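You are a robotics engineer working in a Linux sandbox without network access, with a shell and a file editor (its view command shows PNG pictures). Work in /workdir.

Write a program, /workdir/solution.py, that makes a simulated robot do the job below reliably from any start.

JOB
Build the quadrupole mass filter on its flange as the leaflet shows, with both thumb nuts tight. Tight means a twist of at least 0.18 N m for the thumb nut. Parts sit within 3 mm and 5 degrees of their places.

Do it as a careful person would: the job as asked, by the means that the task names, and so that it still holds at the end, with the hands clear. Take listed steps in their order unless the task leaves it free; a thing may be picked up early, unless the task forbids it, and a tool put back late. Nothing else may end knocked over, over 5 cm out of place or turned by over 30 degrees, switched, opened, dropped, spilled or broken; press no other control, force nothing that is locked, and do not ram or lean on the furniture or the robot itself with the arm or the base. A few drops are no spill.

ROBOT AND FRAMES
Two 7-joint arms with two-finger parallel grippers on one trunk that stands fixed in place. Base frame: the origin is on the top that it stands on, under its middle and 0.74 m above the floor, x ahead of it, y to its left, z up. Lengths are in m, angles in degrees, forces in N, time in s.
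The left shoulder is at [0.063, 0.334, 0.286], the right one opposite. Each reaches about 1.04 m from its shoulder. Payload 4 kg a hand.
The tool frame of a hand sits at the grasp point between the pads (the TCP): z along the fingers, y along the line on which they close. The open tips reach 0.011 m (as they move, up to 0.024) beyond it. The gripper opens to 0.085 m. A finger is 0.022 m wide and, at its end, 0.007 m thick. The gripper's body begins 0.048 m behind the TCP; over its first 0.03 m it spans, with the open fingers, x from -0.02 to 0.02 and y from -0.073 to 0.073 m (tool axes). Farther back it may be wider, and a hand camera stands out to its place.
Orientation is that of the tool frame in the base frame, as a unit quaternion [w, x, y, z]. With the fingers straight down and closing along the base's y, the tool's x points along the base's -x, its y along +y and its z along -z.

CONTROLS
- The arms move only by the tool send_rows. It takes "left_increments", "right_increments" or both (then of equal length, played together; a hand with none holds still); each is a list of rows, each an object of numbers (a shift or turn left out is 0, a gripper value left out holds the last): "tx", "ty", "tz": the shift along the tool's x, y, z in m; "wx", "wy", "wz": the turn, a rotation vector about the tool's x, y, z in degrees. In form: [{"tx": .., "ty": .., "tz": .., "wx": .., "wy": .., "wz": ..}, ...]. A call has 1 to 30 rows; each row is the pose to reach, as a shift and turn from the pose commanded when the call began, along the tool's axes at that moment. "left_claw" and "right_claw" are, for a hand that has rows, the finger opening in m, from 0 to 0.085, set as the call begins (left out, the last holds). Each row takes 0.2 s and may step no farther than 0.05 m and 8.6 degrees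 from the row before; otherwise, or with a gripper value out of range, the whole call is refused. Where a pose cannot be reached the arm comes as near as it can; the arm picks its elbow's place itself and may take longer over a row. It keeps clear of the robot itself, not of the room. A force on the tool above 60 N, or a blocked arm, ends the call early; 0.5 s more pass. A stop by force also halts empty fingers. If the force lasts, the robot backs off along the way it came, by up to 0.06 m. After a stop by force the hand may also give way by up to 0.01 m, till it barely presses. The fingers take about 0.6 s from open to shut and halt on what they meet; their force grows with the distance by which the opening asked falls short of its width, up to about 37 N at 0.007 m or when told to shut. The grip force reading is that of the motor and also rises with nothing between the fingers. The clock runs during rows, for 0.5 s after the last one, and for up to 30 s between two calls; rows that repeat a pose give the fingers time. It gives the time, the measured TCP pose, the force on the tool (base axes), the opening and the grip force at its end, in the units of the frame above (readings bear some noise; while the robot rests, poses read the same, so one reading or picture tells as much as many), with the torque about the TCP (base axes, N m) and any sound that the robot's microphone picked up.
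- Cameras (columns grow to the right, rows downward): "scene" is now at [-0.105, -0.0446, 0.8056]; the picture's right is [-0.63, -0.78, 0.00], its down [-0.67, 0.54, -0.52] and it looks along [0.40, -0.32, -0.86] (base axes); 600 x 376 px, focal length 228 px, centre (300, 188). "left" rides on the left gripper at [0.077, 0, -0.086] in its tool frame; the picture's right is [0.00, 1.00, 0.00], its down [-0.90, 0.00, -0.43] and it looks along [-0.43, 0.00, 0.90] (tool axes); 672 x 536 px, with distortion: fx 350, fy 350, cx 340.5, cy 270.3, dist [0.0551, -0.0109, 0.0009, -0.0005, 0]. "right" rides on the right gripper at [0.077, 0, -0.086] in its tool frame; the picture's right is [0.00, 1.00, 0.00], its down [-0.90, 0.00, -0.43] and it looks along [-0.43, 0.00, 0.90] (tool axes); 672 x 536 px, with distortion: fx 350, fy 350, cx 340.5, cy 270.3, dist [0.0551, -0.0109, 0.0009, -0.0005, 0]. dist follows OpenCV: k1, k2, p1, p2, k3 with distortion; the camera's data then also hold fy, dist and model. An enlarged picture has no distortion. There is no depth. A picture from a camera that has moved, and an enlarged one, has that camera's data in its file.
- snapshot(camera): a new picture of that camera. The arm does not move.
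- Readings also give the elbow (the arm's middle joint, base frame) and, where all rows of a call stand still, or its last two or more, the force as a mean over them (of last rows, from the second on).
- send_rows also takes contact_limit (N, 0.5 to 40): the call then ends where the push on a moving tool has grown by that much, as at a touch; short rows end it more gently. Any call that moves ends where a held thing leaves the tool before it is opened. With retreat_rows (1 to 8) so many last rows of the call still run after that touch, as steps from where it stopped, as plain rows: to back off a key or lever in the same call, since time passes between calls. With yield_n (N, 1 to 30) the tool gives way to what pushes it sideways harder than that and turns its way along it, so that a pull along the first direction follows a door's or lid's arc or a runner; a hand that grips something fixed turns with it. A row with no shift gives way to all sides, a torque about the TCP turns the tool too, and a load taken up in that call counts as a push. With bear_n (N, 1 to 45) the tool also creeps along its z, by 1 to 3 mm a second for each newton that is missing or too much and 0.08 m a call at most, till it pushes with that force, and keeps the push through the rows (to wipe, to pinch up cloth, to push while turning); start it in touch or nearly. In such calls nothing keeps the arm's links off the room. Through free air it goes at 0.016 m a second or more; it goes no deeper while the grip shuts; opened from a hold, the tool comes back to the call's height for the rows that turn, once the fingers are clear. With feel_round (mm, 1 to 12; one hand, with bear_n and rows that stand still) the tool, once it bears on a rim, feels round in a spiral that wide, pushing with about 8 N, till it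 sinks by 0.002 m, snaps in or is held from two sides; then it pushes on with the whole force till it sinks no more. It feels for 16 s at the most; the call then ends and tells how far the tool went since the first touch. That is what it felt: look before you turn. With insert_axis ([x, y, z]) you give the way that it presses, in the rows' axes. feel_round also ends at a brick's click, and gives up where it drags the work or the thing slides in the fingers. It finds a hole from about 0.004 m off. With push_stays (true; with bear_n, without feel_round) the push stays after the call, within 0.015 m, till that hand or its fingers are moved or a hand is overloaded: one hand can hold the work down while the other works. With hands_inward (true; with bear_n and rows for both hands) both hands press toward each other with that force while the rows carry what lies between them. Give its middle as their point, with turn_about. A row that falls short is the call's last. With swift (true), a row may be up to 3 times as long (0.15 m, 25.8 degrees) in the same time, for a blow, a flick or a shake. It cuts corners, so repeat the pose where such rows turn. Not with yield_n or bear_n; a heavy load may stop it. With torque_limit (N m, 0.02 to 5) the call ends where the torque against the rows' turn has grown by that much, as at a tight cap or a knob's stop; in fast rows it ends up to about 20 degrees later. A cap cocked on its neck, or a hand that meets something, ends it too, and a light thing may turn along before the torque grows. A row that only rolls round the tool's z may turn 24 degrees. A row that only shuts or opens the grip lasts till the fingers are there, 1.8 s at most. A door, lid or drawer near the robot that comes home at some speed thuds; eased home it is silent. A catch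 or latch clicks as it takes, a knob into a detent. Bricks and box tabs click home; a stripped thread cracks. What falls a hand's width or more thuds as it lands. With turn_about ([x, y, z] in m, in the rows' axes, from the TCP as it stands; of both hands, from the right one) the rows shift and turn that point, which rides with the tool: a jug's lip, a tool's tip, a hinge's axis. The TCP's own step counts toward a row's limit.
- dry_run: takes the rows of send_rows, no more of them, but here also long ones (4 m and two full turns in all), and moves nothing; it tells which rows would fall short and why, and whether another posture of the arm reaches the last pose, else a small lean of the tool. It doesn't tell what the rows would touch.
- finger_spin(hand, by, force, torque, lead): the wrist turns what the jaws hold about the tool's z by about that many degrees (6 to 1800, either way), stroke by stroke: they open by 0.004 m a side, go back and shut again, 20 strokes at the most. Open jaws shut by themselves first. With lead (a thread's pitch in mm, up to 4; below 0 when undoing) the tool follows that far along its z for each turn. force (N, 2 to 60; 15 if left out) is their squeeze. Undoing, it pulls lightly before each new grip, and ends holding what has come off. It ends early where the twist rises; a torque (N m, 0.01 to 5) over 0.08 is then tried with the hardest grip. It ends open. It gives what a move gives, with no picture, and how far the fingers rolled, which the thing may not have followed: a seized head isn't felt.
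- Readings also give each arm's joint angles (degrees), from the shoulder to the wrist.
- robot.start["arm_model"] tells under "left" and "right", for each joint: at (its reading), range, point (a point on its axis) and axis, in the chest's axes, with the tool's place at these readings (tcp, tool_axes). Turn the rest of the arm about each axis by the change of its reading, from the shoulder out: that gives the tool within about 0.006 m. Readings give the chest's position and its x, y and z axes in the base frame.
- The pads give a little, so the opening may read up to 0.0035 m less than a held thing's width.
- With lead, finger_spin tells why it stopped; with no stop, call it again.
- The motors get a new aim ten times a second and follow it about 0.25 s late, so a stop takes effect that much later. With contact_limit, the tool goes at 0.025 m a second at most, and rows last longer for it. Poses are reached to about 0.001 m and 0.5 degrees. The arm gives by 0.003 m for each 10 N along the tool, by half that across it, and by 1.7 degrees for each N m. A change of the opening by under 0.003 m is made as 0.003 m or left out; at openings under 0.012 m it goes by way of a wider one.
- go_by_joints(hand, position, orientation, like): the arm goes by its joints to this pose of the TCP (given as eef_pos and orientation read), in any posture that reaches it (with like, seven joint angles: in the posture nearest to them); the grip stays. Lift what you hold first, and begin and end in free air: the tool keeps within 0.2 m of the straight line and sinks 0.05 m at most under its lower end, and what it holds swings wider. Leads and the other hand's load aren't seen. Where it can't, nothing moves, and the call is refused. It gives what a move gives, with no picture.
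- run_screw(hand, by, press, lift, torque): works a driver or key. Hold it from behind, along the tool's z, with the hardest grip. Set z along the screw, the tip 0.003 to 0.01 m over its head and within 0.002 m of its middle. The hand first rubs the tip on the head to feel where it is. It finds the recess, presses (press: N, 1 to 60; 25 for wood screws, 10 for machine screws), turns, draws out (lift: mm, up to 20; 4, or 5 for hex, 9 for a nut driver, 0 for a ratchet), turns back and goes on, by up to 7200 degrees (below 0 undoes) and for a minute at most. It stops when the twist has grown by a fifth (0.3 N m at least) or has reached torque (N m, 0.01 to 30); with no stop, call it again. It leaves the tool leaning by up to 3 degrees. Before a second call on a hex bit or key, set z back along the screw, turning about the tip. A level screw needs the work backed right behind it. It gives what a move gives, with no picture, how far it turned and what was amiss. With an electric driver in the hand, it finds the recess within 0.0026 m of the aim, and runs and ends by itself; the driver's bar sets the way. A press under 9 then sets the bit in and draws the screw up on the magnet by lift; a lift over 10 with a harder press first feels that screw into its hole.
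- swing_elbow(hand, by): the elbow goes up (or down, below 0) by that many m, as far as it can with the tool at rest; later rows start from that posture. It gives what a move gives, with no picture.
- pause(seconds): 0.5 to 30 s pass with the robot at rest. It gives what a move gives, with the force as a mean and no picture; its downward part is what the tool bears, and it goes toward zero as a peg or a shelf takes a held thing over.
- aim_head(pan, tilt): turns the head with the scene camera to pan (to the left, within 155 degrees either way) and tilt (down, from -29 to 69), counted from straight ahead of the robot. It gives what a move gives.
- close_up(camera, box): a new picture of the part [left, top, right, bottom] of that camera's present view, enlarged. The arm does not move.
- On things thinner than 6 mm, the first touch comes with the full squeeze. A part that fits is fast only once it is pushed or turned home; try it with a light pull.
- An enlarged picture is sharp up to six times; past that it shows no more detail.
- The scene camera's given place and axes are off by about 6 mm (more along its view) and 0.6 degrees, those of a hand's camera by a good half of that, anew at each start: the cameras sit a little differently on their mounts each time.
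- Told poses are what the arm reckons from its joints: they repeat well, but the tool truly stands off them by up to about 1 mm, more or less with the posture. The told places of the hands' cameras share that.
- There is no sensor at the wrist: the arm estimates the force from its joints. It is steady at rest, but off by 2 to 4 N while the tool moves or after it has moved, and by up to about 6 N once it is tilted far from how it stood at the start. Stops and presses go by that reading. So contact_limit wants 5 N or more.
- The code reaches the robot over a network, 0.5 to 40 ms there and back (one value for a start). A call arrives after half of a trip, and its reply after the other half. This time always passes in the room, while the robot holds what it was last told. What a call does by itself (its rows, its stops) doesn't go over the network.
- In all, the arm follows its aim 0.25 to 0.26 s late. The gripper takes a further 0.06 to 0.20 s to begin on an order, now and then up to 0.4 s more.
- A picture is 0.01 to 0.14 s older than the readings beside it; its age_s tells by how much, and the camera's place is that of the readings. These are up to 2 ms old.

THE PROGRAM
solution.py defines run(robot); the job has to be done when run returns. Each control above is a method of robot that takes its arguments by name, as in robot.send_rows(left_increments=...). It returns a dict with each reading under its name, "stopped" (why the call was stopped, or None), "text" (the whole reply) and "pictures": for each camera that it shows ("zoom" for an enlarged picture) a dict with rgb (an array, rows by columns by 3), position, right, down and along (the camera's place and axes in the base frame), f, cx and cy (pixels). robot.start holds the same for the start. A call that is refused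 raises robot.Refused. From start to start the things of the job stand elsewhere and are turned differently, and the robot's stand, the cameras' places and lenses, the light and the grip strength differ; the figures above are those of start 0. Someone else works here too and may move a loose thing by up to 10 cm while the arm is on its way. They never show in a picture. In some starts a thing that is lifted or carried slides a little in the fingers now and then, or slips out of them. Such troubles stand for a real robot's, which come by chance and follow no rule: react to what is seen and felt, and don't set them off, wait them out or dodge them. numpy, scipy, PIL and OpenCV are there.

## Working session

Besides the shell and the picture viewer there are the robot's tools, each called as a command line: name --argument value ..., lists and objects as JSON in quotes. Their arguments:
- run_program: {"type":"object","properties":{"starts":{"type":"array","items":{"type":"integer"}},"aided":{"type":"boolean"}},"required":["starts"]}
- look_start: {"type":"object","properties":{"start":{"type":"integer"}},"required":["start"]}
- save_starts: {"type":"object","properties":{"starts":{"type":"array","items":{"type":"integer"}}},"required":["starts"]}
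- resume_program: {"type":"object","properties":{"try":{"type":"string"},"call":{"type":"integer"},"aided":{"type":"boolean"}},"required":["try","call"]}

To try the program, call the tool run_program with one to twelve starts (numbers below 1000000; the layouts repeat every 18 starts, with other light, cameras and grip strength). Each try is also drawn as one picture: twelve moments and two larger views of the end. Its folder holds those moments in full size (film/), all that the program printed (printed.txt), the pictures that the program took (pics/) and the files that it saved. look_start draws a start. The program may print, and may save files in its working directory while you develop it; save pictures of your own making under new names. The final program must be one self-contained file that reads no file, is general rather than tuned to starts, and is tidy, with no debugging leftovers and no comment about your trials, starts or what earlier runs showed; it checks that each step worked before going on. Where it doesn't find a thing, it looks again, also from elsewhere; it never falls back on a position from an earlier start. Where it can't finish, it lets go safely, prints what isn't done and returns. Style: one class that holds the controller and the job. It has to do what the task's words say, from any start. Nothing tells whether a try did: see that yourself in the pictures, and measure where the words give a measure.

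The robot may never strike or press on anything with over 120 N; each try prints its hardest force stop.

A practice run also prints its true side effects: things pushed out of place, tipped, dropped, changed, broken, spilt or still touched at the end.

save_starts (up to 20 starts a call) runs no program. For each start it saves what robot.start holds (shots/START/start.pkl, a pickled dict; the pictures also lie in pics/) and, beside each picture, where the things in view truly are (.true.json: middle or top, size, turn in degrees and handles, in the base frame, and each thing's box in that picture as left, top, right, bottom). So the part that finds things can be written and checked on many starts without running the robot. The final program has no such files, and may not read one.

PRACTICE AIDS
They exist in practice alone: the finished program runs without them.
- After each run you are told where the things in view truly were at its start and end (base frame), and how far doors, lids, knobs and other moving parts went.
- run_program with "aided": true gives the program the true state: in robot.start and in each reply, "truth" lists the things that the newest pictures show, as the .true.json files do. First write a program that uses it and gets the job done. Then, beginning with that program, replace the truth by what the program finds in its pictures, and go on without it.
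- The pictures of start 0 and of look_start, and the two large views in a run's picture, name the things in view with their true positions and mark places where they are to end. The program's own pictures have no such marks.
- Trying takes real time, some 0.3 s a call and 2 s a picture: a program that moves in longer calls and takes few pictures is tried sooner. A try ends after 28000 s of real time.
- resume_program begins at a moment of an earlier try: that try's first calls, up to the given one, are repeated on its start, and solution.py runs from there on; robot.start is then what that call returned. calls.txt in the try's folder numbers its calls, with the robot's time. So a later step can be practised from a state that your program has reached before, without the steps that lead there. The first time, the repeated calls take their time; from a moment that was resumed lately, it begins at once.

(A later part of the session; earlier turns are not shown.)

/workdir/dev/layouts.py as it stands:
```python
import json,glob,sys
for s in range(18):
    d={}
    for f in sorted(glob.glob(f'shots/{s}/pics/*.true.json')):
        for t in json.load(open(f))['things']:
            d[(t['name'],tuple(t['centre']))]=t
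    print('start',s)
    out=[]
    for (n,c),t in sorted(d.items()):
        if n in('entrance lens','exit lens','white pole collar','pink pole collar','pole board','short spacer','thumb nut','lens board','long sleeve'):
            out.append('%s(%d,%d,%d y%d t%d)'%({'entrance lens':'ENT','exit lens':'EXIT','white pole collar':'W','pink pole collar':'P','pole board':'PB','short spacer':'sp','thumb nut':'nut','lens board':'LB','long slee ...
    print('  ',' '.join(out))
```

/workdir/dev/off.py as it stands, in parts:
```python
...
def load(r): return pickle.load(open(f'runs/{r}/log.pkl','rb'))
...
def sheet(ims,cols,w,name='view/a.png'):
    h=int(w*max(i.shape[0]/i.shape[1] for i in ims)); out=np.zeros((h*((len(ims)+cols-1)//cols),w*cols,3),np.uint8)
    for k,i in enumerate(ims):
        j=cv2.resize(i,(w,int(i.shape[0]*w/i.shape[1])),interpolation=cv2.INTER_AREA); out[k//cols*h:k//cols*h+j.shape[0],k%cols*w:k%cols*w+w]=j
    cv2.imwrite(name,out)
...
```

```bash
cd /workdir; cat dev/p0_head.py; cat dev/p1_vision.py
```

```text
"""Builds the quadrupole mass filter on its flange, as its leaflet shows.

Every thing is found by fitting a model of its edges to the pictures. Poses are 4 x 4 matrices in the
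base frame. A thing's own frame lies in the middle of its underside, z up, x along its length.
"""
from itertools import product
from types import SimpleNamespace

import cv2
import numpy as np
from numpy.linalg import inv, norm
from scipy.optimize import least_squares
from scipy.spatial.transform import Rotation

MM = 0.001
UP = np.array([0.0, 0.0, 1.0])
HANDS = ("left", "right")


def turn(axis, degrees):
    return Rotation.from_euler(axis, degrees, degrees=True).as_matrix()


def frame(place=(0, 0, 0), axes=np.eye(3)):
    pose = np.eye(4)
    pose[:3, :3], pose[:3, 3] = axes, place
    return pose


def shifted(pose, by):
    return frame(pose[:3, 3] + by, pose[:3, :3])


def carry(pose, points):
    return np.asarray(points) @ pose[:3, :3].T + pose[:3, 3]


def unit(vectors):
    return vectors / np.maximum(norm(vectors, axis=-1, keepdims=True), 1e-12)


def azimuth(vector):
    return np.degrees(np.arctan2(vector[1], vector[0]))


def angle(a, b):
    return np.degrees(np.arccos(np.clip(unit(a) @ unit(b), -1, 1)))


def wrap(degrees, period=360):
    return (degrees + period / 2) % period - period / 2


# An edge model has one row for each sample, in mm: point, direction, the normals of the two faces
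# that meet there, and the radius by which the edge is rounded.
def samples(points, direction, face_a, face_b, radius=0.0):
    columns = [np.broadcast_to(np.asarray(c, float), np.shape(points)) for c in (points, direction, face_a, face_b)]
    return np.column_stack(columns + [np.full(len(points), radius)])


def circle(radius, z, x=0, y=0, up=1, outer=False, rounding=0.0):
    a = np.linspace(0, 2 * np.pi, int(np.clip(4 * radius, 14, 64)), endpoint=False)
    out = np.column_stack([np.cos(a), np.sin(a), 0 * a])
    return samples(out * radius + (x, y, z), np.cross(UP, out), up * UP, out if outer else up * UP, rounding)


def line(a, b, face_a, face_b, radius=0.0):
    a, b = np.array(a, float), np.array(b, float)
    count = int(np.clip(norm(b - a) / 2.5, 2, 28))
    return samples(a + np.outer((np.arange(count) + 0.5) / count, b - a), unit(b - a), face_a, face_b, radius)


def shaft(radius, low, high, x=0):
    return np.vstack([line((x, 0, low), (x, 0, high), 0, 0, side * radius) for side in (-1, 1)])


def block(length, width, low, high, x=0, y=0):
    rows = []
    for sign, (z, up) in product((-1, 1), ((low, -UP), (high, UP))):
        across, along = y + sign * width / 2, x + sign * length / 2
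        rows.append(line((x - length / 2, across, z), (x + length / 2, across, z), up, (0, sign, 0)))
        rows.append(line((along, y - width / 2, z), (along, y + width / 2, z), up, (sign, 0, 0)))
    return np.vstack(rows)


def plate(height, centre_face=None, rod_faces=()):
    rows = [block(92, 40, 0, height), circle(2.5, 0, up=-1)]
    rows.append(circle(2.5, height) if centre_face is None else centre_face)
    for up in (-1, 1):
        rows += [circle(3.6, height * (up > 0), x, up=up) for x in (-34, 34)]
        rows += [circle(6.35, height * (up > 0), x, y, up) for x, y in product((-8, 8), repeat=2) if up in rod_faces]
    return np.vstack(rows)


def tube(height):
    ends = [circle(r, height * (up > 0), up=up) for up in (-1, 1) for r in (4.0, 6.6)]
    rims = [circle(6.6, z, up=up, outer=True, rounding=0.4) for z, up in ((0.4, -1), (height - 0.4, 1))]
    return np.vstack(ends + rims + [shaft(7, 1, height - 1)])


BOLT_HOLES = [(52 * np.cos(a), 52 * np.sin(a)) for a in np.radians(np.arange(22.5, 360, 45))]
EDGES = {
    "flange": np.vstack([circle(3.15, 16, x, y) for x, y in BOLT_HOLES] + [circle(59, 16)]),
    "studs": np.vstack([shaft(3, 30, 150, x) for x in (-34, 34)] + [circle(2, 153, x) for x in (-34, 34)]),
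    "pole board": np.vstack([block(184, 152, 0, 8), block(160, 24, 8, 38, y=56)]),
    "lens board": np.vstack([block(224, 140, 0, 8)] + [block(6, 34, 8, 16, x) for x in (-82, -38, 38, 82)]),
    "entrance lens": plate(3),
    "white collar": plate(16, rod_faces=(1,)),
    "pink collar": plate(12, rod_faces=(-1, 1)),
    "exit lens": plate(3, np.vstack([circle(8, 7, outer=True), circle(4, 7)])),
    "sleeve": tube(64),
    "spacer": tube(15),
    "rod": np.vstack([shaft(6, 2, 98), circle(4, 0, up=-1), circle(4, 100),
                      circle(4, 2, up=-1, outer=True, rounding=2), circle(4, 98, outer=True, rounding=2)]),
    "nut": np.vstack([circle(12.6, 15, outer=True), circle(3.9, 15), circle(12.6, 4, up=-1, outer=True),
                      circle(3.9, 0, up=-1), shaft(12.6, 4, 15)]),
}
    # ---- Finding things in pictures ----

    @staticmethod
    def project(picture, points):
        local = (points - picture.pose[:3, 3]) @ picture.pose[:3, :3]
        return local[..., :2] / np.maximum(local[..., 2:], 0.01) * picture.f + picture.centre

    @staticmethod
    def visible_edges(edges, pose, eye):
        """The points and directions of those edges of a thing that face the eye."""
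        points, along, face_a, face_b = edges[:, 0:3] * MM, edges[:, 3:6], edges[:, 6:9], edges[:, 9:12]
        radius = edges[:, 12:] * MM
        sight = carry(inv(pose), eye) - points
        front_a, front_b = np.sum(face_a * sight, 1) >= 0, np.sum(face_b * sight, 1) > 0
        side = unit(np.cross(along, sight))
        side[np.sum(side * (face_a + face_b), 1) < 0] *= -1
        shown = np.where(radius[:, 0] == 0, front_a | front_b, front_a ^ front_b)
        return carry(pose, (points + radius * side)[shown]), along[shown] @ pose[:3, :3].T

    @staticmethod
    def edge_field(image):
        """For each pixel the edge's direction, at its double angle, with a length of up to 1 for its strength."""
        smooth = cv2.GaussianBlur(image, (0, 0), 1.0)
        gx, gy = cv2.Sobel(smooth, -1, 1, 0, scale=1 / 8), cv2.Sobel(smooth, -1, 0, 1, scale=1 / 8)
        field = np.dstack([np.mean(gx * gx - gy * gy, 2), np.mean(2 * gx * gy, 2)])
        strength = norm(field, axis=2, keepdims=True)
        return field / (strength + 0.02 * np.sqrt(strength) + 1e-5)

    @staticmethod
    def double_angle(directions):
        x, y = unit(directions).T
        return np.column_stack([y * y - x * x, -2 * x * y])

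    def top_view(self, pictures, middle, reach, pixel):
        """The edge field of the level plane through a point, as seen from straight above."""
        steps = np.arange(-int(reach / pixel), int(reach / pixel) + 1) * pixel
        places = np.dstack(np.meshgrid(steps, steps, 0.0)) + middle
        field, weight = np.zeros(places.shape[:2] + (2,), np.float32), np.zeros(places.shape[:2])
        for picture in pictures:
            at = self.project(picture, places).astype(np.float32)
            blur = 0.4 * pixel * picture.f / norm(picture.pose[:3, 3] - middle)
            flat = cv2.remap(cv2.GaussianBlur(picture.log, (0, 0), blur), at, None, cv2.INTER_LINEAR,
                             borderMode=cv2.BORDER_REPLICATE)
            margin = cv2.remap(picture.margin, at, None, cv2.INTER_NEAREST)
            better = margin > np.maximum(weight, 3)
            field[better], weight[better] = self.edge_field(flat)[better], margin[better]
        return field, places

    def search(self, pictures, edges, rest, level, middle, reach, pixel, yaws, count):
        """The likeliest poses of a thing that rests as given, by those of its edges that lie near a level."""
        field, places = self.top_view(pictures, np.r_[middle[:2], level], reach, pixel)
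        best, best_yaw = np.zeros(field.shape[:2]), np.zeros(field.shape[:2])
        for yaw in yaws:
            points, along = self.visible_edges(edges, frame(axes=turn("z", yaw)) @ rest, 10 * UP)
            near = np.abs(points[:, 2] - level) < 4.5 * MM
            cells = np.round(points[near, :2] / pixel).astype(int)
            half = np.abs(cells).max()
            kernel = np.zeros((2 * half + 1, 2 * half + 1, 2), np.float32)
            np.add.at(kernel, (cells[:, 1] + half, cells[:, 0] + half), self.double_angle(along[near, :2]) / near.sum())
            score = sum(cv2.filter2D(field[..., i], -1, kernel[..., i], borderType=cv2.BORDER_CONSTANT) for i in (0, 1))
            best_yaw[score > best] = yaw
            best = np.maximum(best, score)
        peaks = np.argwhere((best == cv2.dilate(best, np.ones((7, 7)))) & (best > 0.15))
        peaks = sorted(map(tuple, peaks), key=lambda p: -best[p])[:count]
        return [frame(places[p] * (1, 1, 0), turn("z", best_yaw[p])) @ rest for p in peaks]

    @staticmethod
    def nudged(pose, pivot, by):
        """The pose after a shift and a turn about the pivot."""
        rotation = Rotation.from_rotvec(by[3:]).as_matrix()
        return frame(pivot + by[:3] + rotation @ (pose[:3, 3] - pivot), rotation @ pose[:3, :3])

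    def rough_fits(self, picture, edges, pose, pivot, spread):
        """A few nudges within the spread that lay the model roughly on the picture's edges."""
        points, along = self.visible_edges(edges, pose, picture.pose[:3, 3])
        points, along = (rows[::len(points) // 120 + 1] for rows in (points, along))
        wanted = self.double_angle(self.project(picture, points + along * MM) - self.project(picture, points))
        pixel = norm(pivot - picture.pose[:3, 3]) / picture.f
        nudges, width = np.zeros((1, 6)), 1.0
        for grain, keep in ((1.0 * MM, 24), (0.6 * MM, 12), (0.35 * MM, 4)):
            shrink = int(max(1, round(grain / pixel)))
            if shrink not in picture.fields:
                small = cv2.resize(picture.log, None, fx=1 / shrink, fy=1 / shrink, interpolation=cv2.INTER_AREA)
                picture.fields[shrink] = np.pad(self.edge_field(small), ((1, 1), (1, 1), (0, 0)))
            field = picture.fields[shrink]
            for _ in range(2):
                fresh = nudges[self.dice.integers(len(nudges), size=900)] + width * self.dice.normal(size=(900, 6))
                nudges = np.vstack([nudges, fresh])
                moves = nudges @ spread.T
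                moved = (points - pivot) @ Rotation.from_rotvec(-moves[:, 3:]).as_matrix() + pivot + moves[:, None, :3]
                at = ((self.project(picture, moved) + 0.5) / shrink + 1).astype(int)
                found = field[at[..., 1].clip(0, field.shape[0] - 1), at[..., 0].clip(0, field.shape[1] - 1)]
                score = np.sum(found * wanted, 2).mean(1) - 0.004 * np.sum(nudges ** 2, 1)
                nudges, width = nudges[np.argsort(-score)[:keep]], width * 0.6
        return nudges

    def edge_offsets(self, picture, edges, pose, reach):
        """For the model's points in view: how far off the nearest clear edge lies, and in which direction."""
        points, along = self.visible_edges(edges, pose, picture.pose[:3, 3])
        at = self.project(picture, points)
        inside = cv2.remap(picture.margin, at[None].astype(np.float32), None, cv2.INTER_NEAREST)[0] > 3
        if inside.sum() < 12:
            return None
        points, along, at = points[inside], along[inside], at[inside]
        tangent = unit(self.project(picture, points + along * MM) - at)
        normal = tangent[:, ::-1] * (1, -1)
        pixel = ((points - picture.pose[:3, 3]) @ picture.pose[:3, 2]) / picture.f
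        span = max(reach / pixel.mean(), 1.2)
        steps = np.arange(-int(4 * span) - 1, int(4 * span) + 2) / 2
        probes = (at[:, None] + normal[:, None] * steps[:, None]).astype(np.float32)
        gx, gy = (cv2.remap(g, probes, None, cv2.INTER_LINEAR) for g in picture.gradient)
        across, aslant = (norm(gx * d[:, None, :1] + gy * d[:, None, 1:], axis=2) for d in (normal, tangent))
        before, here, after = across[:, :-2], across[:, 1:-1], across[:, 2:]
        peak = (here >= before) & (here > after) & (here > 2 * aslant[:, 1:-1]) & (here > picture.grain)
        merit = peak * here / (here + 3 * picture.grain) * np.exp(-0.5 * (steps[1:-1] / span) ** 2)
        pick = np.arange(len(at)), merit.argmax(1)
        bend = np.maximum(2 * here[pick] - before[pick] - after[pick], 1e-9)
        offset = (steps[1:-1][pick[1]] + 0.25 * (after[pick] - before[pick]) / bend) * pixel
        sideways = unit(np.cross(along, points - picture.pose[:3, 3]))
        sideways *= np.sign(np.sum((sideways @ picture.pose[:3, :2]) * normal, 1))[:, None]
        return SimpleNamespace(points=points, sideways=sideways, offset=offset, merit=merit[pick],
                               pixel=pixel.mean(), share=inside.mean())

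    def fit(self, picture, edges, pose, shift, twist, axes=np.eye(3), pivot=None):
        """Fits a model near a pose that may be off by so many mm and degrees along the given axes.

        Gives the pose, and as support the share of the model's edges that the picture shows there.
        """
        pivot = carry(pose, edges[:, :3].mean(0) * MM) if pivot is None else pivot
        spread = np.kron(np.eye(2), axes) * np.r_[np.multiply(shift, MM), np.radians(twist)]
        best = SimpleNamespace(pose=pose, support=0.0, merit=-1.0)
        for nudge in self.rough_fits(picture, edges, pose, pivot, spread):
            for reach in np.array([0.9, 0.6, 0.45, 0.3, 0.2, 0.2, 0.2]) * MM:
                by = spread @ nudge
                fitted = self.nudged(pose, pivot, by)
                seen = self.edge_offsets(picture, edges, fitted, reach)
                if seen is None:
                    break
                scale = max(reach / 2, 0.6 * seen.pixel)
                weight = (seen.merit > 0) / (1 + (seen.offset / scale) ** 2) / (3 * scale) ** 2
                slope = np.hstack([seen.sideways, np.cross(seen.points - pivot - by[:3], seen.sideways)]) @ spread
                nudge = nudge + np.linalg.solve(slope.T * weight @ slope + np.eye(6),
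                                                slope.T * weight @ seen.offset - nudge)
            else:
                met = (seen.merit > 0) * np.exp(-0.5 * (seen.offset / (1.5 * scale)) ** 2)
                support = met.mean() * min(1.0, seen.share / 0.7)
                merit = support + 0.3 * np.mean(met * seen.merit) - 0.004 * nudge @ nudge
                if merit > best.merit:
                    best = SimpleNamespace(pose=self.nudged(pose, pivot, spread @ nudge), support=support, merit=merit)
        return best

    def prepared(self, shot, mount=np.eye(4), hidden=()):
        """A picture with what the fits need; hidden lists the corners of things that block its view."""
        axes = Rotation.from_matrix(np.column_stack([shot["right"], shot["down"], shot["along"]])).as_matrix()
        log = np.log(np.asarray(shot["rgb"], np.float32) + 30)
        smooth = cv2.GaussianBlur(log, (0, 0), 1.0)
        gradient = [cv2.Sobel(smooth, -1, *order, scale=1 / 8) for order in ((1, 0), (0, 1))]
        picture = SimpleNamespace(rgb=shot["rgb"], log=log, gradient=gradient, fields={}, f=shot["f"],
                                  centre=np.array([shot["cx"], shot["cy"]]) - 0.5,
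                                  pose=frame(shot["position"], axes) @ mount,
                                  grain=max(0.004, 2.5 * float(np.median(norm(gradient[0], axis=2)))))
        clear = np.pad(np.ones(np.subtract(log.shape[:2], 2), np.uint8), 1)
        for corners in hidden:
            cv2.fillConvexPoly(clear, cv2.convexHull(self.project(picture, corners).astype(np.int32)), 0)
        picture.margin = cv2.distanceTransform(clear, cv2.DIST_L2, 3)
        return picture

    @staticmethod
    def solve_mount(sightings, flange):
        """The camera's true place on its mount, and the flange's pose, from several views of the flange."""
        def poses(x):
            return (frame(x[:3], Rotation.from_rotvec(x[3:6]).as_matrix()),
                    frame(flange[:3, 3] + x[6:9], Rotation.from_rotvec(x[9:]).as_matrix() @ flange[:3, :3]))

        def misfit(x):
            mount, pose = poses(x)
            errors = [inv(pose) @ camera @ mount @ seen for camera, seen in sightings]
            rows = [np.r_[e[:3, 3] / (0.3 * MM), Rotation.from_matrix(e[:3, :3]).as_rotvec() / 0.0007] for e in errors]
            return np.concatenate(rows + [x[:3] / (5 * MM), x[3:6] / 0.01, [pose[2, 3] / MM], x[9:11] / 0.002])

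        solved = least_squares(misfit, np.zeros(12), x_scale=MM, loss="soft_l1", f_scale=2)
        return *poses(solved.x), np.abs(solved.fun[:6 * len(sightings)]).max()
```

```bash
cd /workdir; cat dev/x1.py; cat dev/off.py; cat dev/o1.py
```

```text
import numpy as np, cv2, pickle
from scipy.spatial.transform import Rotation as Rot
def rot(axis,a): return Rot.from_euler(axis,a,degrees=True).as_matrix()
def frame(p=(0,0,0),R=np.eye(3)):
    T=np.eye(4); T[:3,:3]=R; T[:3,3]=p; return T
def shifted(T,d):
    T=T.copy(); T[:3,3]+=d; return T
inv=np.linalg.inv
def down(yaw,lean=0): return rot('z',yaw)@rot('y',lean)@np.diag([-1.,1,-1])
def tip(w): return np.sqrt(0.05715**2-(w/2-0.0052)**2)-0.0328
UP=np.array([0,0,1.])
class J:
    def __init__(s,robot):
        s.r=robot; s.now=robot.start; s.aim={h:s.pose(h) for h in('left','right')}; s.log=[]
    def pose(s,h):
        w,x,y,z=s.now[h+'_orientation']; return frame(s.now[h+'_eef_pos'],Rot.from_quat([x,y,z,w]).as_matrix())
    def rows(s,h,Ts):
        out=[]
        for T in Ts:
            D=inv(s.aim[h])@T; out.append(dict(zip(('tx','ty','tz','wx','wy','wz'),np.r_[D[:3,3],Rot.from_matrix(D[:3,:3]).as_rotvec(degrees=True)].tolist())))
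        return out
    def play(s,h,Ts,claw=None,**kw):
        if claw is not None: kw[h+'_claw']=claw
        s.now=s.r.send_rows(**{h+'_increments':s.rows(h,Ts)},**kw)
        M=s.pose(h); off=np.linalg.norm(M[:3,3]-Ts[-1][:3,3])
        s.aim[h]=M if s.now['stopped'] or off>0.0015 or 'bear_n' in kw else s.between(Ts[-1],M,0.4)
        if s.now['stopped']: print('  STOP',s.now['stopped'][:90])
        elif off>0.004 and 'bear_n' not in kw: print('  SHORT %.3f'%off,[l for l in s.now['text'].split('\n') if 'short' in l or 'reach' in l])
        return not s.now['stopped']
    def between(s,A,B,f):
        w=Rot.from_matrix(A[:3,:3].T@B[:3,:3]).as_rotvec()
        return frame(A[:3,3]+f*(B[:3,3]-A[:3,3]),A[:3,:3]@Rot.from_rotvec(w*f).as_matrix())
    def move(s,h,T,step=0.045,hold=0,**kw):
        A=s.aim[h]; n=max(1,int(np.ceil(max(np.linalg.norm(T[:3,3]-A[:3,3])/step,np.degrees(Rot.from_matrix(A[:3,:3].T@T[:3,:3]).magnitude())/8))))
        Ts=[s.between(A,T,(i+1)/n) for i in range(n)]+[T]*hold
        for i in range(0,len(Ts),30):
            if not s.play(h,Ts[i:i+30],**kw): return False
        return True
    def sh(s,h,tag):
        l=s.now; print(tag,l['time'],np.round(np.array(l[h+'_eef_pos'])*1e3,1),'F',l[h+'_ft_force'],'w',l[h+'_gripper_width'],'J7',l[h+'_joint angles'][6],'J4',l[h+'_joint angles'][3])
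    def zoom(s,h,tag,P,half):
        T=s.pose(h); q=np.array([[0,1,0],[-.903,0,-.43],[-.43,0,.903]])@((inv(T)@np.r_[P,1])[:3]-[0.077,0,-0.086])
        u=340.5+350*q[0]/q[2]; v=270.3+350*q[1]/q[2]; k=min(max(350*half/q[2],45),260)
        u=np.clip(u,1.25*k,672-1.25*k); v=np.clip(v,k,536-k)
        r=s.r.close_up(camera=h,box=[int(u-1.25*k),int(v-k),int(u+1.25*k),int(v+k)])
        s.log.append((tag,h,{k:v for k,v in s.now.items() if k not in('truth','arm_model','pictures')},r['pictures']['zoom'])); pickle.dump(s.log,open('log.pkl','wb'))
        return r
    def pick(s,h,P,hgt,w,depth,yaw,lean=0,ox=0,lift=0.04):
        R=down(yaw,lean); G=frame(np.array([ox,0,hgt-depth])-R[:,2]*tip(w),R); T=P@G
        s.move(h,shifted(T,UP*0.05),claw=w+0.012); s.zoom(h,'pre',P[:3,3]+UP*hgt,0.055 if w>0.03 else 0.03)
        s.move(h,shifted(T,UP*0.004),step=0.02); s.move(h,T,hold=1,contact_limit=8); s.move(h,s.aim[h],claw=0,hold=1); s.sh(h,'grip')
        s.move(h,shifted(s.aim[h],UP*lift),step=0.008); s.sh(h,' lift')
        return inv(T)@P
    def put(s,h,H,S,hgt,w,entry,release):
        at=lambda z,dx=0,dy=0,a=0: shifted(S@frame((dx,dy,0),rot('z',a)),UP*(z-S[2,3]))@inv(H)
        z=lambda:(s.pose(h)@H)[2,3]
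        s.move(h,at(entry+0.03)); s.move(h,at(entry+0.008),hold=1); s.sh(h,' hover')
        s.zoom(h,'in',(s.pose(h)@H)[:3,3]+UP*hgt*0.7,0.05 if w>0.03 else 0.02+hgt/4)
        s.move(h,at(entry+0.003),hold=1)
        ok=s.move(h,at(entry-0.005),step=0.0015,contact_limit=6); s.sh(h,' entry z=%.4f'%z())
        if not ok:
            z0=z(); s.play(h,[at(z0-0.0002*i,0.0001*(i+8)*np.cos(1.3*i),0.0001*(i+8)*np.sin(1.3*i)) for i in range(16)]+[at(z0-0.004)]); s.sh(h,' search z=%.4f'%z())
        if entry>0.15 and release<0.137:
            s.move(h,at(0.137),step=0.003,contact_limit=8)
            lo=max(release,0.131); n=int((0.137-lo)/0.0003)
            s.play(h,[at(0.137-0.0003*i,0.001*np.cos(1.3*i),0.001*np.sin(1.3*i)) for i in range(n)]+[at(lo)]); s.sh(h,' step z=%.4f'%z())
        s.move(h,at(release),step=0.004,contact_limit=8); s.sh(h,' slide z=%.4f'%z())
    def leave(s,h,w,F):
        s.move(h,s.aim[h],claw=w+0.008,hold=1)
        s.move(h,shifted(s.aim[h],UP*(0.215-s.aim[h][2,3])),step=0.02)
        r=s.zoom(h,'after',F+UP*0.09,0.075)
        print('  ',[(t['name'][:6],t['centre'],t['tilt']) for t in r['truth'] if np.linalg.norm(np.array(t['centre'][:2])-F[:2])<0.06 and 'tilt' in t and 'flange' not in t['name']][-3:])
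def run(robot):
    s=J(robot); T=robot.start['truth']; F=np.array([0.38,-0.19,0]); L,R='left','right'
    def get(n): return [frame(np.r_[t['centre'][:2],t['foot_top_z'][0]],rot('z',(t['yaw']+90)%180-90 if t['size'][0]>0.05 else 0)) for t in T if t['name']==n]
    parkR=lambda:s.move(R,frame([0.38,-0.55,0.3],down(90)))
    parkL=lambda:s.move(L,frame([0.3,0.15,0.33],down(0)))
    def plate(n,hgt,depth,release,lean=0,ox=0):
        s.move(L,frame([0.2,-0.15,0.26],down(0))); print(n)
        H=s.pick(L,get(n)[0],hgt,0.04,depth,0,lean,ox,0.03)
        s.move(L,frame([0.2,-0.15,0.14],s.aim[L][:3,:3])); s.move(L,frame([0.22,-0.15,0.23],down(90*(lean>0),lean)))
        s.put(L,H,frame(F,rot('z',180*(lean>0))),hgt,0.04,0.153,release); s.leave(L,0.04,F)
        if lean: s.move(L,frame([0.25,-0.15,0.26],down(90)))
    def cyl(P,xy,hgt,w,depth,entry,release,yaw=180,go=True):
        s.move(R,frame([0.5,-0.25,0.25],down(180))); s.move(R,frame(np.r_[P[:2,3],0.16],down(180)))
        H=s.pick(R,P,hgt,w,depth,180)
        s.move(R,frame([0.5,-0.19,0.2+hgt],down(180)))
        s.put(R,H,frame(F+[*xy,0],rot('z',yaw-180)),hgt,w,entry,release)
        if go: s.leave(R,w,F)
        return H
    s.move(L,shifted(s.aim[L],UP*0.05)); parkL(); parkR()
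    plate('entrance lens',0.003,0.0025,0.05,35,0.033)
    plate('white pole collar',0.016,0.011,0.047)
    parkL()
    for P,x in zip(get('long sleeve'),(-0.034,0.034)): print('sleeve'); cyl(P,(x,0),0.064,0.014,0.014,0.153,0.044)
    parkR(); plate('pink pole collar',0.012,0.010,0.108); parkL()
    for P,xy in zip(get('pole rod'),((-.008,.008),(.008,-.008),(.008,.008),(-.008,-.008))): print('rod'); cyl(P,xy,0.1,0.012,0.009,0.119,0.0415)
    for P,x in zip(get('short spacer'),(-0.034,0.034)): print('spacer'); cyl(P,(x,0),0.015,0.014,0.011,0.153,0.120)
    parkR(); plate('exit lens',0.003,0.007,0.135); parkL()
    print('nut'); cyl(get('thumb nut')[0],(-0.034,0),0.015,0.025,0.010,0.153,0.139,go=False)
import pickle,time,sys,os
os.chdir('/workdir')
import glob
src=open('dev/p0_head.py').read()+'\n\nclass Builder:\n'+''.join(open(f).read()+'\n' for f in sorted(glob.glob('dev/p[1-9]_*.py')))
exec(compile(src,'src','exec'))
B=object.__new__(Builder); B.dice=np.random.default_rng(0)
np.set_printoptions(precision=2,suppress=True,linewidth=200)
def load(r): return pickle.load(open(f'runs/{r}/log.pkl','rb'))
def draw(pic,items,scale=1):
    im=np.ascontiguousarray(cv2.resize(pic.rgb,None,fx=scale,fy=scale,interpolation=cv2.INTER_CUBIC)[...,::-1])
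    for e,T in items:
        P,_=B.visible_edges(e,T,pic.pose[:3,3])
        for u in (B.project(pic,P)+0.5)*scale-0.5: cv2.circle(im,tuple((u*16).astype(int).tolist()),16,(0,0,255),-1,cv2.LINE_AA,4)
    return im
def sheet(ims,cols,w,name='view/a.png'):
    h=int(w*max(i.shape[0]/i.shape[1] for i in ims)); out=np.zeros((h*((len(ims)+cols-1)//cols),w*cols,3),np.uint8)
    for k,i in enumerate(ims):
        j=cv2.resize(i,(w,int(i.shape[0]*w/i.shape[1])),interpolation=cv2.INTER_AREA); out[k//cols*h:k//cols*h+j.shape[0],k%cols*w:k%cols*w+w]=j
    cv2.imwrite(name,out)
def desc(T): return '%s yaw %.1f tilt %.1f'%(T[:3,3]*1e3,azimuth(T[:3,0]),angle(T[:3,2],UP))
FL=np.vstack([EDGES['flange'],EDGES['studs']])
def calib(log,hand,x,verbose=True):
    sight=[]; ims=[]
    for e in log:
        if e[0]!='F' or e[1]!=hand: continue
        pic=B.prepared(e[3]); c=B.search([pic],EDGES['flange'],np.eye(4),.016,np.array([x,-.19]),.1,.001,range(-22,23,3),1)
        f=B.fit(pic,FL,c[0],(1.5,1.5,4),(.7,.7,1.5)); f=B.fit(pic,FL,f.pose,(1.5,1.5,4),(.7,.7,1.5)); sight.append((pic.pose,inv(pic.pose)@f.pose)); ims.append(draw(pic,[(FL,f.pose)]))
        if verbose: print('%.2f'%f.support,end=' ')
    m,F,err=B.solve_mount(sight,frame((x,-.19,0)))
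    if verbose: print(hand,m[:3,3]*1e3,Rotation.from_matrix(m[:3,:3]).as_rotvec(degrees=True),desc(F),'err %.1f'%err)
    return m,F,ims
def profile(items,fn,vals,reach=0.00015):
    """support of an edge group fn(v) for each value v over (pic,pose) items"""
    out=[]
    for v in vals:
        e=fn(*v) if isinstance(v,tuple) else fn(v); sc=[]
        for pic,T in items:
            s=B.edge_offsets(pic,np.vstack([e,e]),T,reach)
            if s is not None: sc.append(np.mean(s.merit*np.exp(-.5*(s.offset/max(0.0001,.5*s.pixel))**2)))
        out.append(np.mean(sc) if sc else 0)
    return np.array(out)
def peaks(name,items,fn,*ranges,n=3):
    vals=list(product(*ranges)); sc=profile(items,fn,vals).reshape([len(r) for r in ranges])
    from scipy.ndimage import maximum_filter
    idx=np.argwhere(sc==maximum_filter(sc,3)); idx=sorted(map(tuple,idx),key=lambda i:-sc[i])[:n]
    print(name,[([round(float(r[j]),2) for r,j in zip(ranges,i)],round(float(sc[i]),2)) for i in idx])
A=np.arange
NAME={'entrance lens':'entrance lens','white pole collar':'white collar','pink pole collar':'pink collar','exit lens':'exit lens','pole rod':'rod','long sleeve':'sleeve','short spacer':'spacer','thumb nut':'nut'}
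HT={'entrance lens':3,'white collar':16,'pink collar':12,'exit lens':3,'rod':100,'sleeve':64,'spacer':15,'nut':15}
def truths(s):
    import json; d={}
    for f in glob.glob(f'shots/{s%18}/pics/*.true.json'):
        for t in json.load(open(f))['things']:
            if t['name'] in NAME: d[NAME[t['name']],tuple(t['centre'])]=t
    return d
exec(open('/workdir/dev/off.py').read())
M=pickle.load(open('dev/mounts.pkl','rb'))
def colour(pic,k,T):
    h=HT[k]
    if ' ' in k: P=np.array([(x,y,h) for x in(-40,-22,22,40) for y in(-13,13)])
    else: r={'rod':3,'nut':8}.get(k,5.3); P=np.vstack([circle(r,h*f)[:,:3] for f in(1,.7)])
    at=B.project(pic,carry(T,P*MM)); c=np.median(cv2.remap(pic.rgb,at[None].astype('f4'),None,1)[0],0)+5.
    return np.array([np.log(c[0]/c[1]),np.log(c[0]/c[2]),c.max()/np.percentile(pic.rgb,70)])
S={}
for s in (6,10,11,13,14,17):
    tr=truths(s)
    for e in load(f'018_start{s}'):
        if e[0] not in('B','LB'): continue
        pic=B.prepared(e[3],M[s,e[1]]); a=pic.pose; ray=a[:3,:3]@np.r_[(np.array([336,269])-pic.centre)/pic.f,1]; mid=a[:3,3]-ray*a[2,3]/ray[2]
        for k in [k for k in HT if (' ' in k)==(e[0]=='LB')]:
            t=time.time(); plate_=' ' in k; z0=.016 if plate_ else .008
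            c=B.search([pic],EDGES[k],frame((0,0,z0)),z0+HT[k]*MM,mid,.14,.0015 if plate_ else .0007,range(0,180,5) if plate_ else[0],6 if plate_ else 10)
            for rank,T in enumerate(c):
                f=B.fit(pic,EDGES[k],T,(2,2,5),(10,10,4)) if plate_ else B.fit(pic,EDGES[k],T,(1,1,2),(1,1,.1),pivot=carry(T,UP*HT[k]*MM))
                cen=carry(f.pose,UP*HT[k]*MM/2); key=min(tr,key=lambda q:norm(cen-q[1])+(q[0]!=k)*.002); d=(cen-key[1])*1e3
                ok=norm(d)<6 and key[0]==k
                S.setdefault(k,[]).append((ok,f.support,rank,s,colour(pic,k,f.pose),d,key[0] if norm(d[:2])<8 else '-',angle(f.pose[:3,2],UP),tr[key]['tilt']))
for k,v in S.items():
    g=[x for x in v if x[0]]; b=sorted([x for x in v if not x[0]],key=lambda x:-x[1])
    print(k,len(g),'sup',np.sort([x[1] for x in g])[[0,1,2,-1]],'rank',max(x[2] for x in g),'col',np.min([x[4] for x in g],0),np.max([x[4] for x in g],0),'err',np.abs([x[5] for x in g]).max(0),'tilt',max(abs(x[7]-x[8]) for x in g).round(1))
    print('    false',[(round(float(x[1]),2),x[3],x[6][:6],x[4].round(2).tolist()) for x in b if x[6]=='-' or x[6]==k][:4])
```

```bash
cd /workdir; cat dev/t.py; python3 dev/layouts.py | head -70; ls start0/pics
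```

```text
def run(robot):
    s=J(robot); T=robot.start['truth']; L,R='left','right'
    sh={L:np.array([0.06,0.33]),R:np.array([0.06,-0.33])}
    def keep(tag,h,r): s.log.append((tag,h,dict({k:v for k,v in s.now.items() if k not in('truth','arm_model','pictures')},truth=r['truth']),r['pictures']['zoom']))
    def zoom(h,tag,P,half):
        r=s.zoom(h,tag,P,half); s.log[-1][2]['truth']=r['truth']
    def view(h,P,dist,tilt,roll):
        d=sh[h]-P[:2]; a=np.degrees(np.arctan2(d[1],d[0]))%360
        Rm=rot('z',a)@rot('y',tilt)@down(roll,10); ax=rot('z',a)@rot('y',tilt)@UP
        s.move(h,frame(P+ax*dist-Rm@[0.077,0,-0.086],Rm),hold=1)
    s.move(L,shifted(s.aim[L],UP*(0.36-s.aim[L][2,3]))); parkL=frame([0.3,0.2,0.36],down(40)); s.move(L,parkL)
    parkR=frame([0.42,-0.55,0.3],down(130))
    if s.now['right_joint angles'][1]<0:
        q=Rot.from_matrix(parkR[:3,:3]).as_quat(); s.now=robot.go_by_joints(hand=R,position=parkR[:3,3].tolist(),orientation=[q[3],*q[:3]],like=[-10,20,30,90,-10,75,0]); s.aim[R]=s.pose(R)
    s.move(R,parkR); print(s.now['left_joint angles'],s.now['right_joint angles'])
    c=robot.start['pictures']['scene']; M=np.array([c['right'],c['down'],c['along']]); tr={}
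    for x in(0.08,0.42,0.76):
        for y in(-0.34,0.0):
            q=(np.array([[x+i*.18,y+j*.18,0] for i in(-1,1) for j in(-1,1)])-c['position'])@M.T; uv=q[:,:2]/q[:,2:]*c['f']+[c['cx'],c['cy']]
            lo=np.maximum(uv.min(0),0); hi=np.minimum(uv.max(0),[600,376])
            r=robot.close_up(camera='scene',box=[int(v) for v in(*lo,*hi)]); keep('scene','scene',r)
            for t in r['truth']: tr[(t['name'],tuple(t['centre']))]=t
    tr=TAB[min(TAB,key=lambda k:np.linalg.norm(np.array(k)-robot.start['right_eef_pos']))]; get=lambda n:[np.array(k[1]) for k in tr if k[0]==n]
    F=np.r_[get('quadrupole flange')[0][:2],0.016]
    def calib(h):
        for tilt,roll in((10,-100),(25,0),(10,100),(-15,0)):
            view(h,F,0.29,tilt,roll); zoom(h,'F',F+UP*0.02,0.075)
    calib(R); B=np.r_[np.mean(get('long sleeve'),0)[:2],0.02]
    view(R,B,0.34,12,0); zoom(R,'B',B,0.125); view(R,B,0.30,15,-90); zoom(R,'B',B,0.125); s.move(R,parkR)
    calib(L); B=np.r_[(get('entrance lens')[0]+get('exit lens')[0])[:2]/2+[0.06,0],0.02]
    view(L,B,0.34,5,0); zoom(L,'LB',B,0.125)
    for n in('white pole collar','pink pole collar'):
        P=get(n)[0]; view(L,P,0.2,-5,0); zoom(L,n[:4],P,0.055)
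    pickle.dump(s.log,open('log.pkl','wb'))
start 0
   ENT(38,-200,18 y-4 t0) EXIT(43,-124,20 y-4 t0) sl(589,-176,40 y-12 t0) sl(718,-203,40 y-12 t0) P(163,-133,22 y-4 t0) PB(654,-190,19 y-12 t0) sp(620,-224,16 y-159 t0) sp(651,-180,16 y15 t0) nut(584,-210,16 y80 t0) nut(674,-229,16 y-6 t0) W(159,-225,24 y-173 t0)
start 1
   ENT(155,-205,18 y-14 t0) EXIT(174,-132,20 y-14 t0) sl(672,-192,40 y1 t0) sl(804,-191,40 y1 t0) P(290,-161,22 y-14 t0) sp(815,-235,16 y-69 t0) nut(698,-244,16 y1 t0) nut(780,-243,16 y1 t0) W(239,-246,24 y13 t9)
start 2
   ENT(65,-227,18 y2 t0) EXIT(62,-151,20 y2 t0) sl(583,-221,40 y8 t0) sl(714,-202,40 y8 t0) P(182,-147,22 y2 t0) PB(649,-211,19 y8 t0) sp(656,-244,16 y-93 t0) sp(670,-208,16 y8 t0) nut(600,-258,16 y105 t0) nut(697,-257,16 y8 t0) W(182,-213,24 y175 t0)
start 3
   ENT(56,-231,18 y-2 t0) EXIT(58,-155,20 y-2 t0) sl(587,-198,40 y5 t0) sl(718,-187,40 y5 t0) P(168,-171,22 y176 t0) sp(666,-184,16 y-77 t0) nut(646,-232,16 y32 t0) nut(698,-241,16 y5 t0) W(176,-234,24 y-2 t0)
start 4
   ENT(47,-225,18 y2 t0) EXIT(45,-149,20 y2 t0) sl(589,-180,40 y-8 t0) sl(720,-198,40 y-8 t0) P(165,-146,22 y2 t0) PB(654,-189,19 y-8 t0) sp(648,-217,16 y101 t0) sp(648,-162,16 y80 t0) nut(591,-220,16 y32 t0) nut(688,-246,16 y-8 t0) W(167,-222,24 y2 t0)
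start 5
   ENT(34,-205,18 y-8 t0) EXIT(44,-130,20 y-8 t0) sl(584,-197,40 y7 t0) sl(715,-181,40 y7 t0) P(175,-143,22 y-7 t0) sp(600,-167,16 y-142 t0) sp(628,-192,16 y7 t0) nut(606,-251,16 y-178 t0) nut(672,-228,16 y108 t0) W(161,-252,22 y60 t17)
start 6
   ENT(157,-245,18 y4 t0) EXIT(152,-169,20 y4 t0) sl(709,-243,40 y35 t0) sl(817,-167,40 y35 t0) P(249,-147,22 y-107 t0) sp(717,-203,16 y32 t0) sp(754,-178,16 y-81 t0) nut(760,-253,16 y-143 t0) nut(793,-211,16 y119 t0) W(277,-237,24 y4 t0)
start 7
   ENT(53,-231,18 y9 t0) EXIT(41,-156,20 y9 t0) sl(595,-210,40 y10 t0) sl(725,-187,40 y10 t0) P(159,-137,22 y9 t0) sp(638,-203,16 y10 t0) sp(691,-210,16 y9 t0) nut(607,-254,16 y-45 t0) nut(691,-248,16 y-141 t0) W(185,-221,22 y91 t16)
start 8
   ENT(38,-224,18 y-1 t0) EXIT(40,-148,20 y-1 t0) sl(584,-190,40 y0 t0) sl(716,-190,40 y0 t0) P(160,-150,22 y-1 t0) sp(615,-187,16 y-123 t0) sp(647,-233,16 y156 t0) nut(574,-240,16 y-148 t0) nut(691,-242,16 y0 t0) W(158,-226,24 y-1 t0)
start 9
   ENT(56,-219,18 y5 t0) EXIT(50,-143,20 y5 t0) sl(586,-185,40 y2 t0) sl(718,-180,40 y2 t0) P(169,-133,22 y5 t0) PB(652,-183,19 y2 t0) sp(698,-234,16 y-125 t0) sp(700,-153,16 y118 t0) nut(614,-236,16 y2 t0) nut(658,-240,16 y28 t0) W(162,-217,24 y55 t0)
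start 10
   ENT(46,-227,18 y-4 t0) EXIT(51,-152,20 y-4 t0) sl(579,-186,40 y-5 t0) sl(710,-196,40 y-5 t0) P(188,-131,20 y-132 t20) PB(644,-191,19 y-5 t0) sp(642,-257,16 y10 t0) sp(677,-189,16 y-18 t0) nut(574,-232,16 y75 t0) nut(713,-238,16 y-103 t0) W(165,-235,24 y-4 t0)
start 11
   ENT(149,-206,18 y-10 t0) EXIT(162,-131,20 y-10 t0) sl(684,-178,40 y-10 t0) sl(814,-201,40 y-10 t0) P(280,-152,22 y-10 t0) sp(727,-185,16 y-10 t0) sp(770,-193,16 y-10 t0) nut(688,-242,16 y-55 t0) nut(757,-257,16 y-122 t0) W(236,-250,22 y-52 t26)
start 12
   ENT(44,-216,18 y-2 t0) EXIT(46,-140,20 y-2 t0) sl(581,-180,40 y-6 t0) sl(712,-195,40 y-6 t0) P(177,-124,22 y-172 t0) PB(647,-188,19 y-6 t0) sp(641,-158,16 y9 t0) sp(683,-193,16 y-44 t0) nut(600,-235,16 y-6 t0) nut(681,-244,16 y-6 t0) W(151,-251,21 y-86 t18)
start 13
   ENT(49,-235,18 y0 t0) EXIT(49,-159,20 y0 t0) sl(584,-184,40 y3 t0) sl(716,-176,40 y3 t0) P(169,-159,22 y0 t0) sp(656,-227,16 y45 t0) sp(659,-184,16 y70 t0) nut(613,-234,16 y3 t0) nut(694,-230,16 y3 t0) W(177,-256,22 y54 t11)
start 14
   ENT(53,-210,18 y-7 t0) EXIT(63,-135,20 y-7 t0) sl(578,-183,40 y-2 t0) sl(710,-187,40 y-2 t0) P(161,-123,21 y-86 t19) PB(644,-185,19 y-2 t0) sp(591,-156,16 y-78 t0) sp(621,-165,16 y44 t0) nut(622,-223,16 y-61 t0) nut(695,-257,16 y42 t0) W(189,-239,24 y42 t0)
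start 15
   ENT(49,-217,18 y-8 t0) EXIT(59,-141,20 y-8 t0) sl(585,-192,40 y3 t0) sl(717,-185,40 y3 t0) P(166,-174,22 y172 t0) PB(651,-188,19 y3 t0) sp(633,-205,16 y96 t0) sp(647,-257,16 y120 t0) nut(578,-230,16 y-126 t0) nut(694,-238,16 y3 t0) W(168,-233,24 y-8 t0)
start 16
   ENT(45,-209,18 y4 t0) EXIT(39,-134,20 y4 t0) sl(585,-193,40 y1 t0) sl(717,-191,40 y1 t0) P(159,-125,22 y4 t0) PB(651,-192,19 y1 t0) sp(655,-251,16 y149 t0) sp(691,-221,16 y-64 t0) nut(606,-248,16 y-35 t0) nut(629,-193,16 y13 t0) W(165,-200,24 y4 t0)
start 17
   ENT(50,-228,18 y0 t0) EXIT(50,-152,20 y0 t0) sl(572,-199,40 y-9 t0) sl(702,-220,40 y-9 t0) P(170,-152,22 y0 t0) sp(659,-213,16 y-9 t0) nut(589,-254,16 y-9 t0) nut(652,-244,16 y79 t0) W(191,-261,22 y37 t27)
000_left.json
000_left.png
000_right.json
000_right.png
000_scene.json
000_scene.png
```

View /workdir/start0/pics/000_scene.png

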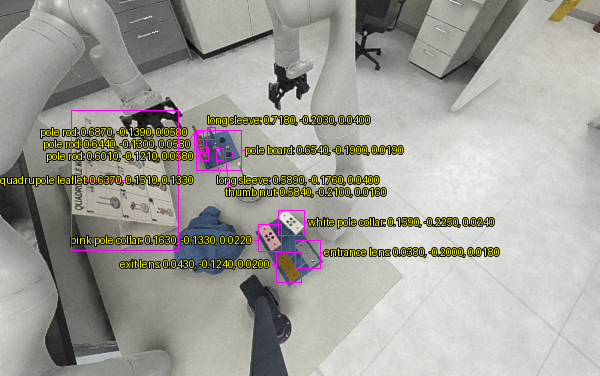

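```bash
cd /workdir; cat > dev/o2.py <<'E'
exec(open('/workdir/dev/off.py').read())
L=load('012_start16')
print([(i,e[0],e[1][0]) for i,e in enumerate(L)])
sheet([np.ascontiguousarray(e[3]['rgb'][...,::-1]) for e in L],7,270)
E
python3 dev/o2.py
```

```text
[(0, 'pre', 'l'), (1, 'in', 'l'), (2, 'after', 'l'), (3, 'pre', 'l'), (4, 'in', 'l'), (5, 'after', 'l'), (6, 'pre', 'r'), (7, 'in', 'r'), (8, 'after', 'r'), (9, 'pre', 'r'), (10, 'in', 'r'), (11, 'after', 'r'), (12, 'pre', 'l'), (13, 'in', 'l'), (14, 'after', 'l'), (15, 'pre', 'r'), (16, 'in', 'r'), (17, 'after', 'r'), (18, 'pre', 'r'), (19, 'in', 'r'), (20, 'after', 'r'), (21, 'pre', 'r'), (22, 'in', 'r'), (23, 'after', 'r'), (24, 'pre', 'r'), (25, 'in', 'r'), (26, 'after', 'r'), (27, 'pre', 'r'), (28, 'in', 'r'), (29, 'after', 'r'), (30, 'pre', 'r'), (31, 'in', 'r'), (32, 'after', 'r'), (33, 'pre', 'l'), (34, 'in', 'l'), (35, 'after', 'l'), (36, 'pre', 'r'), (37, 'in', 'r')]
```

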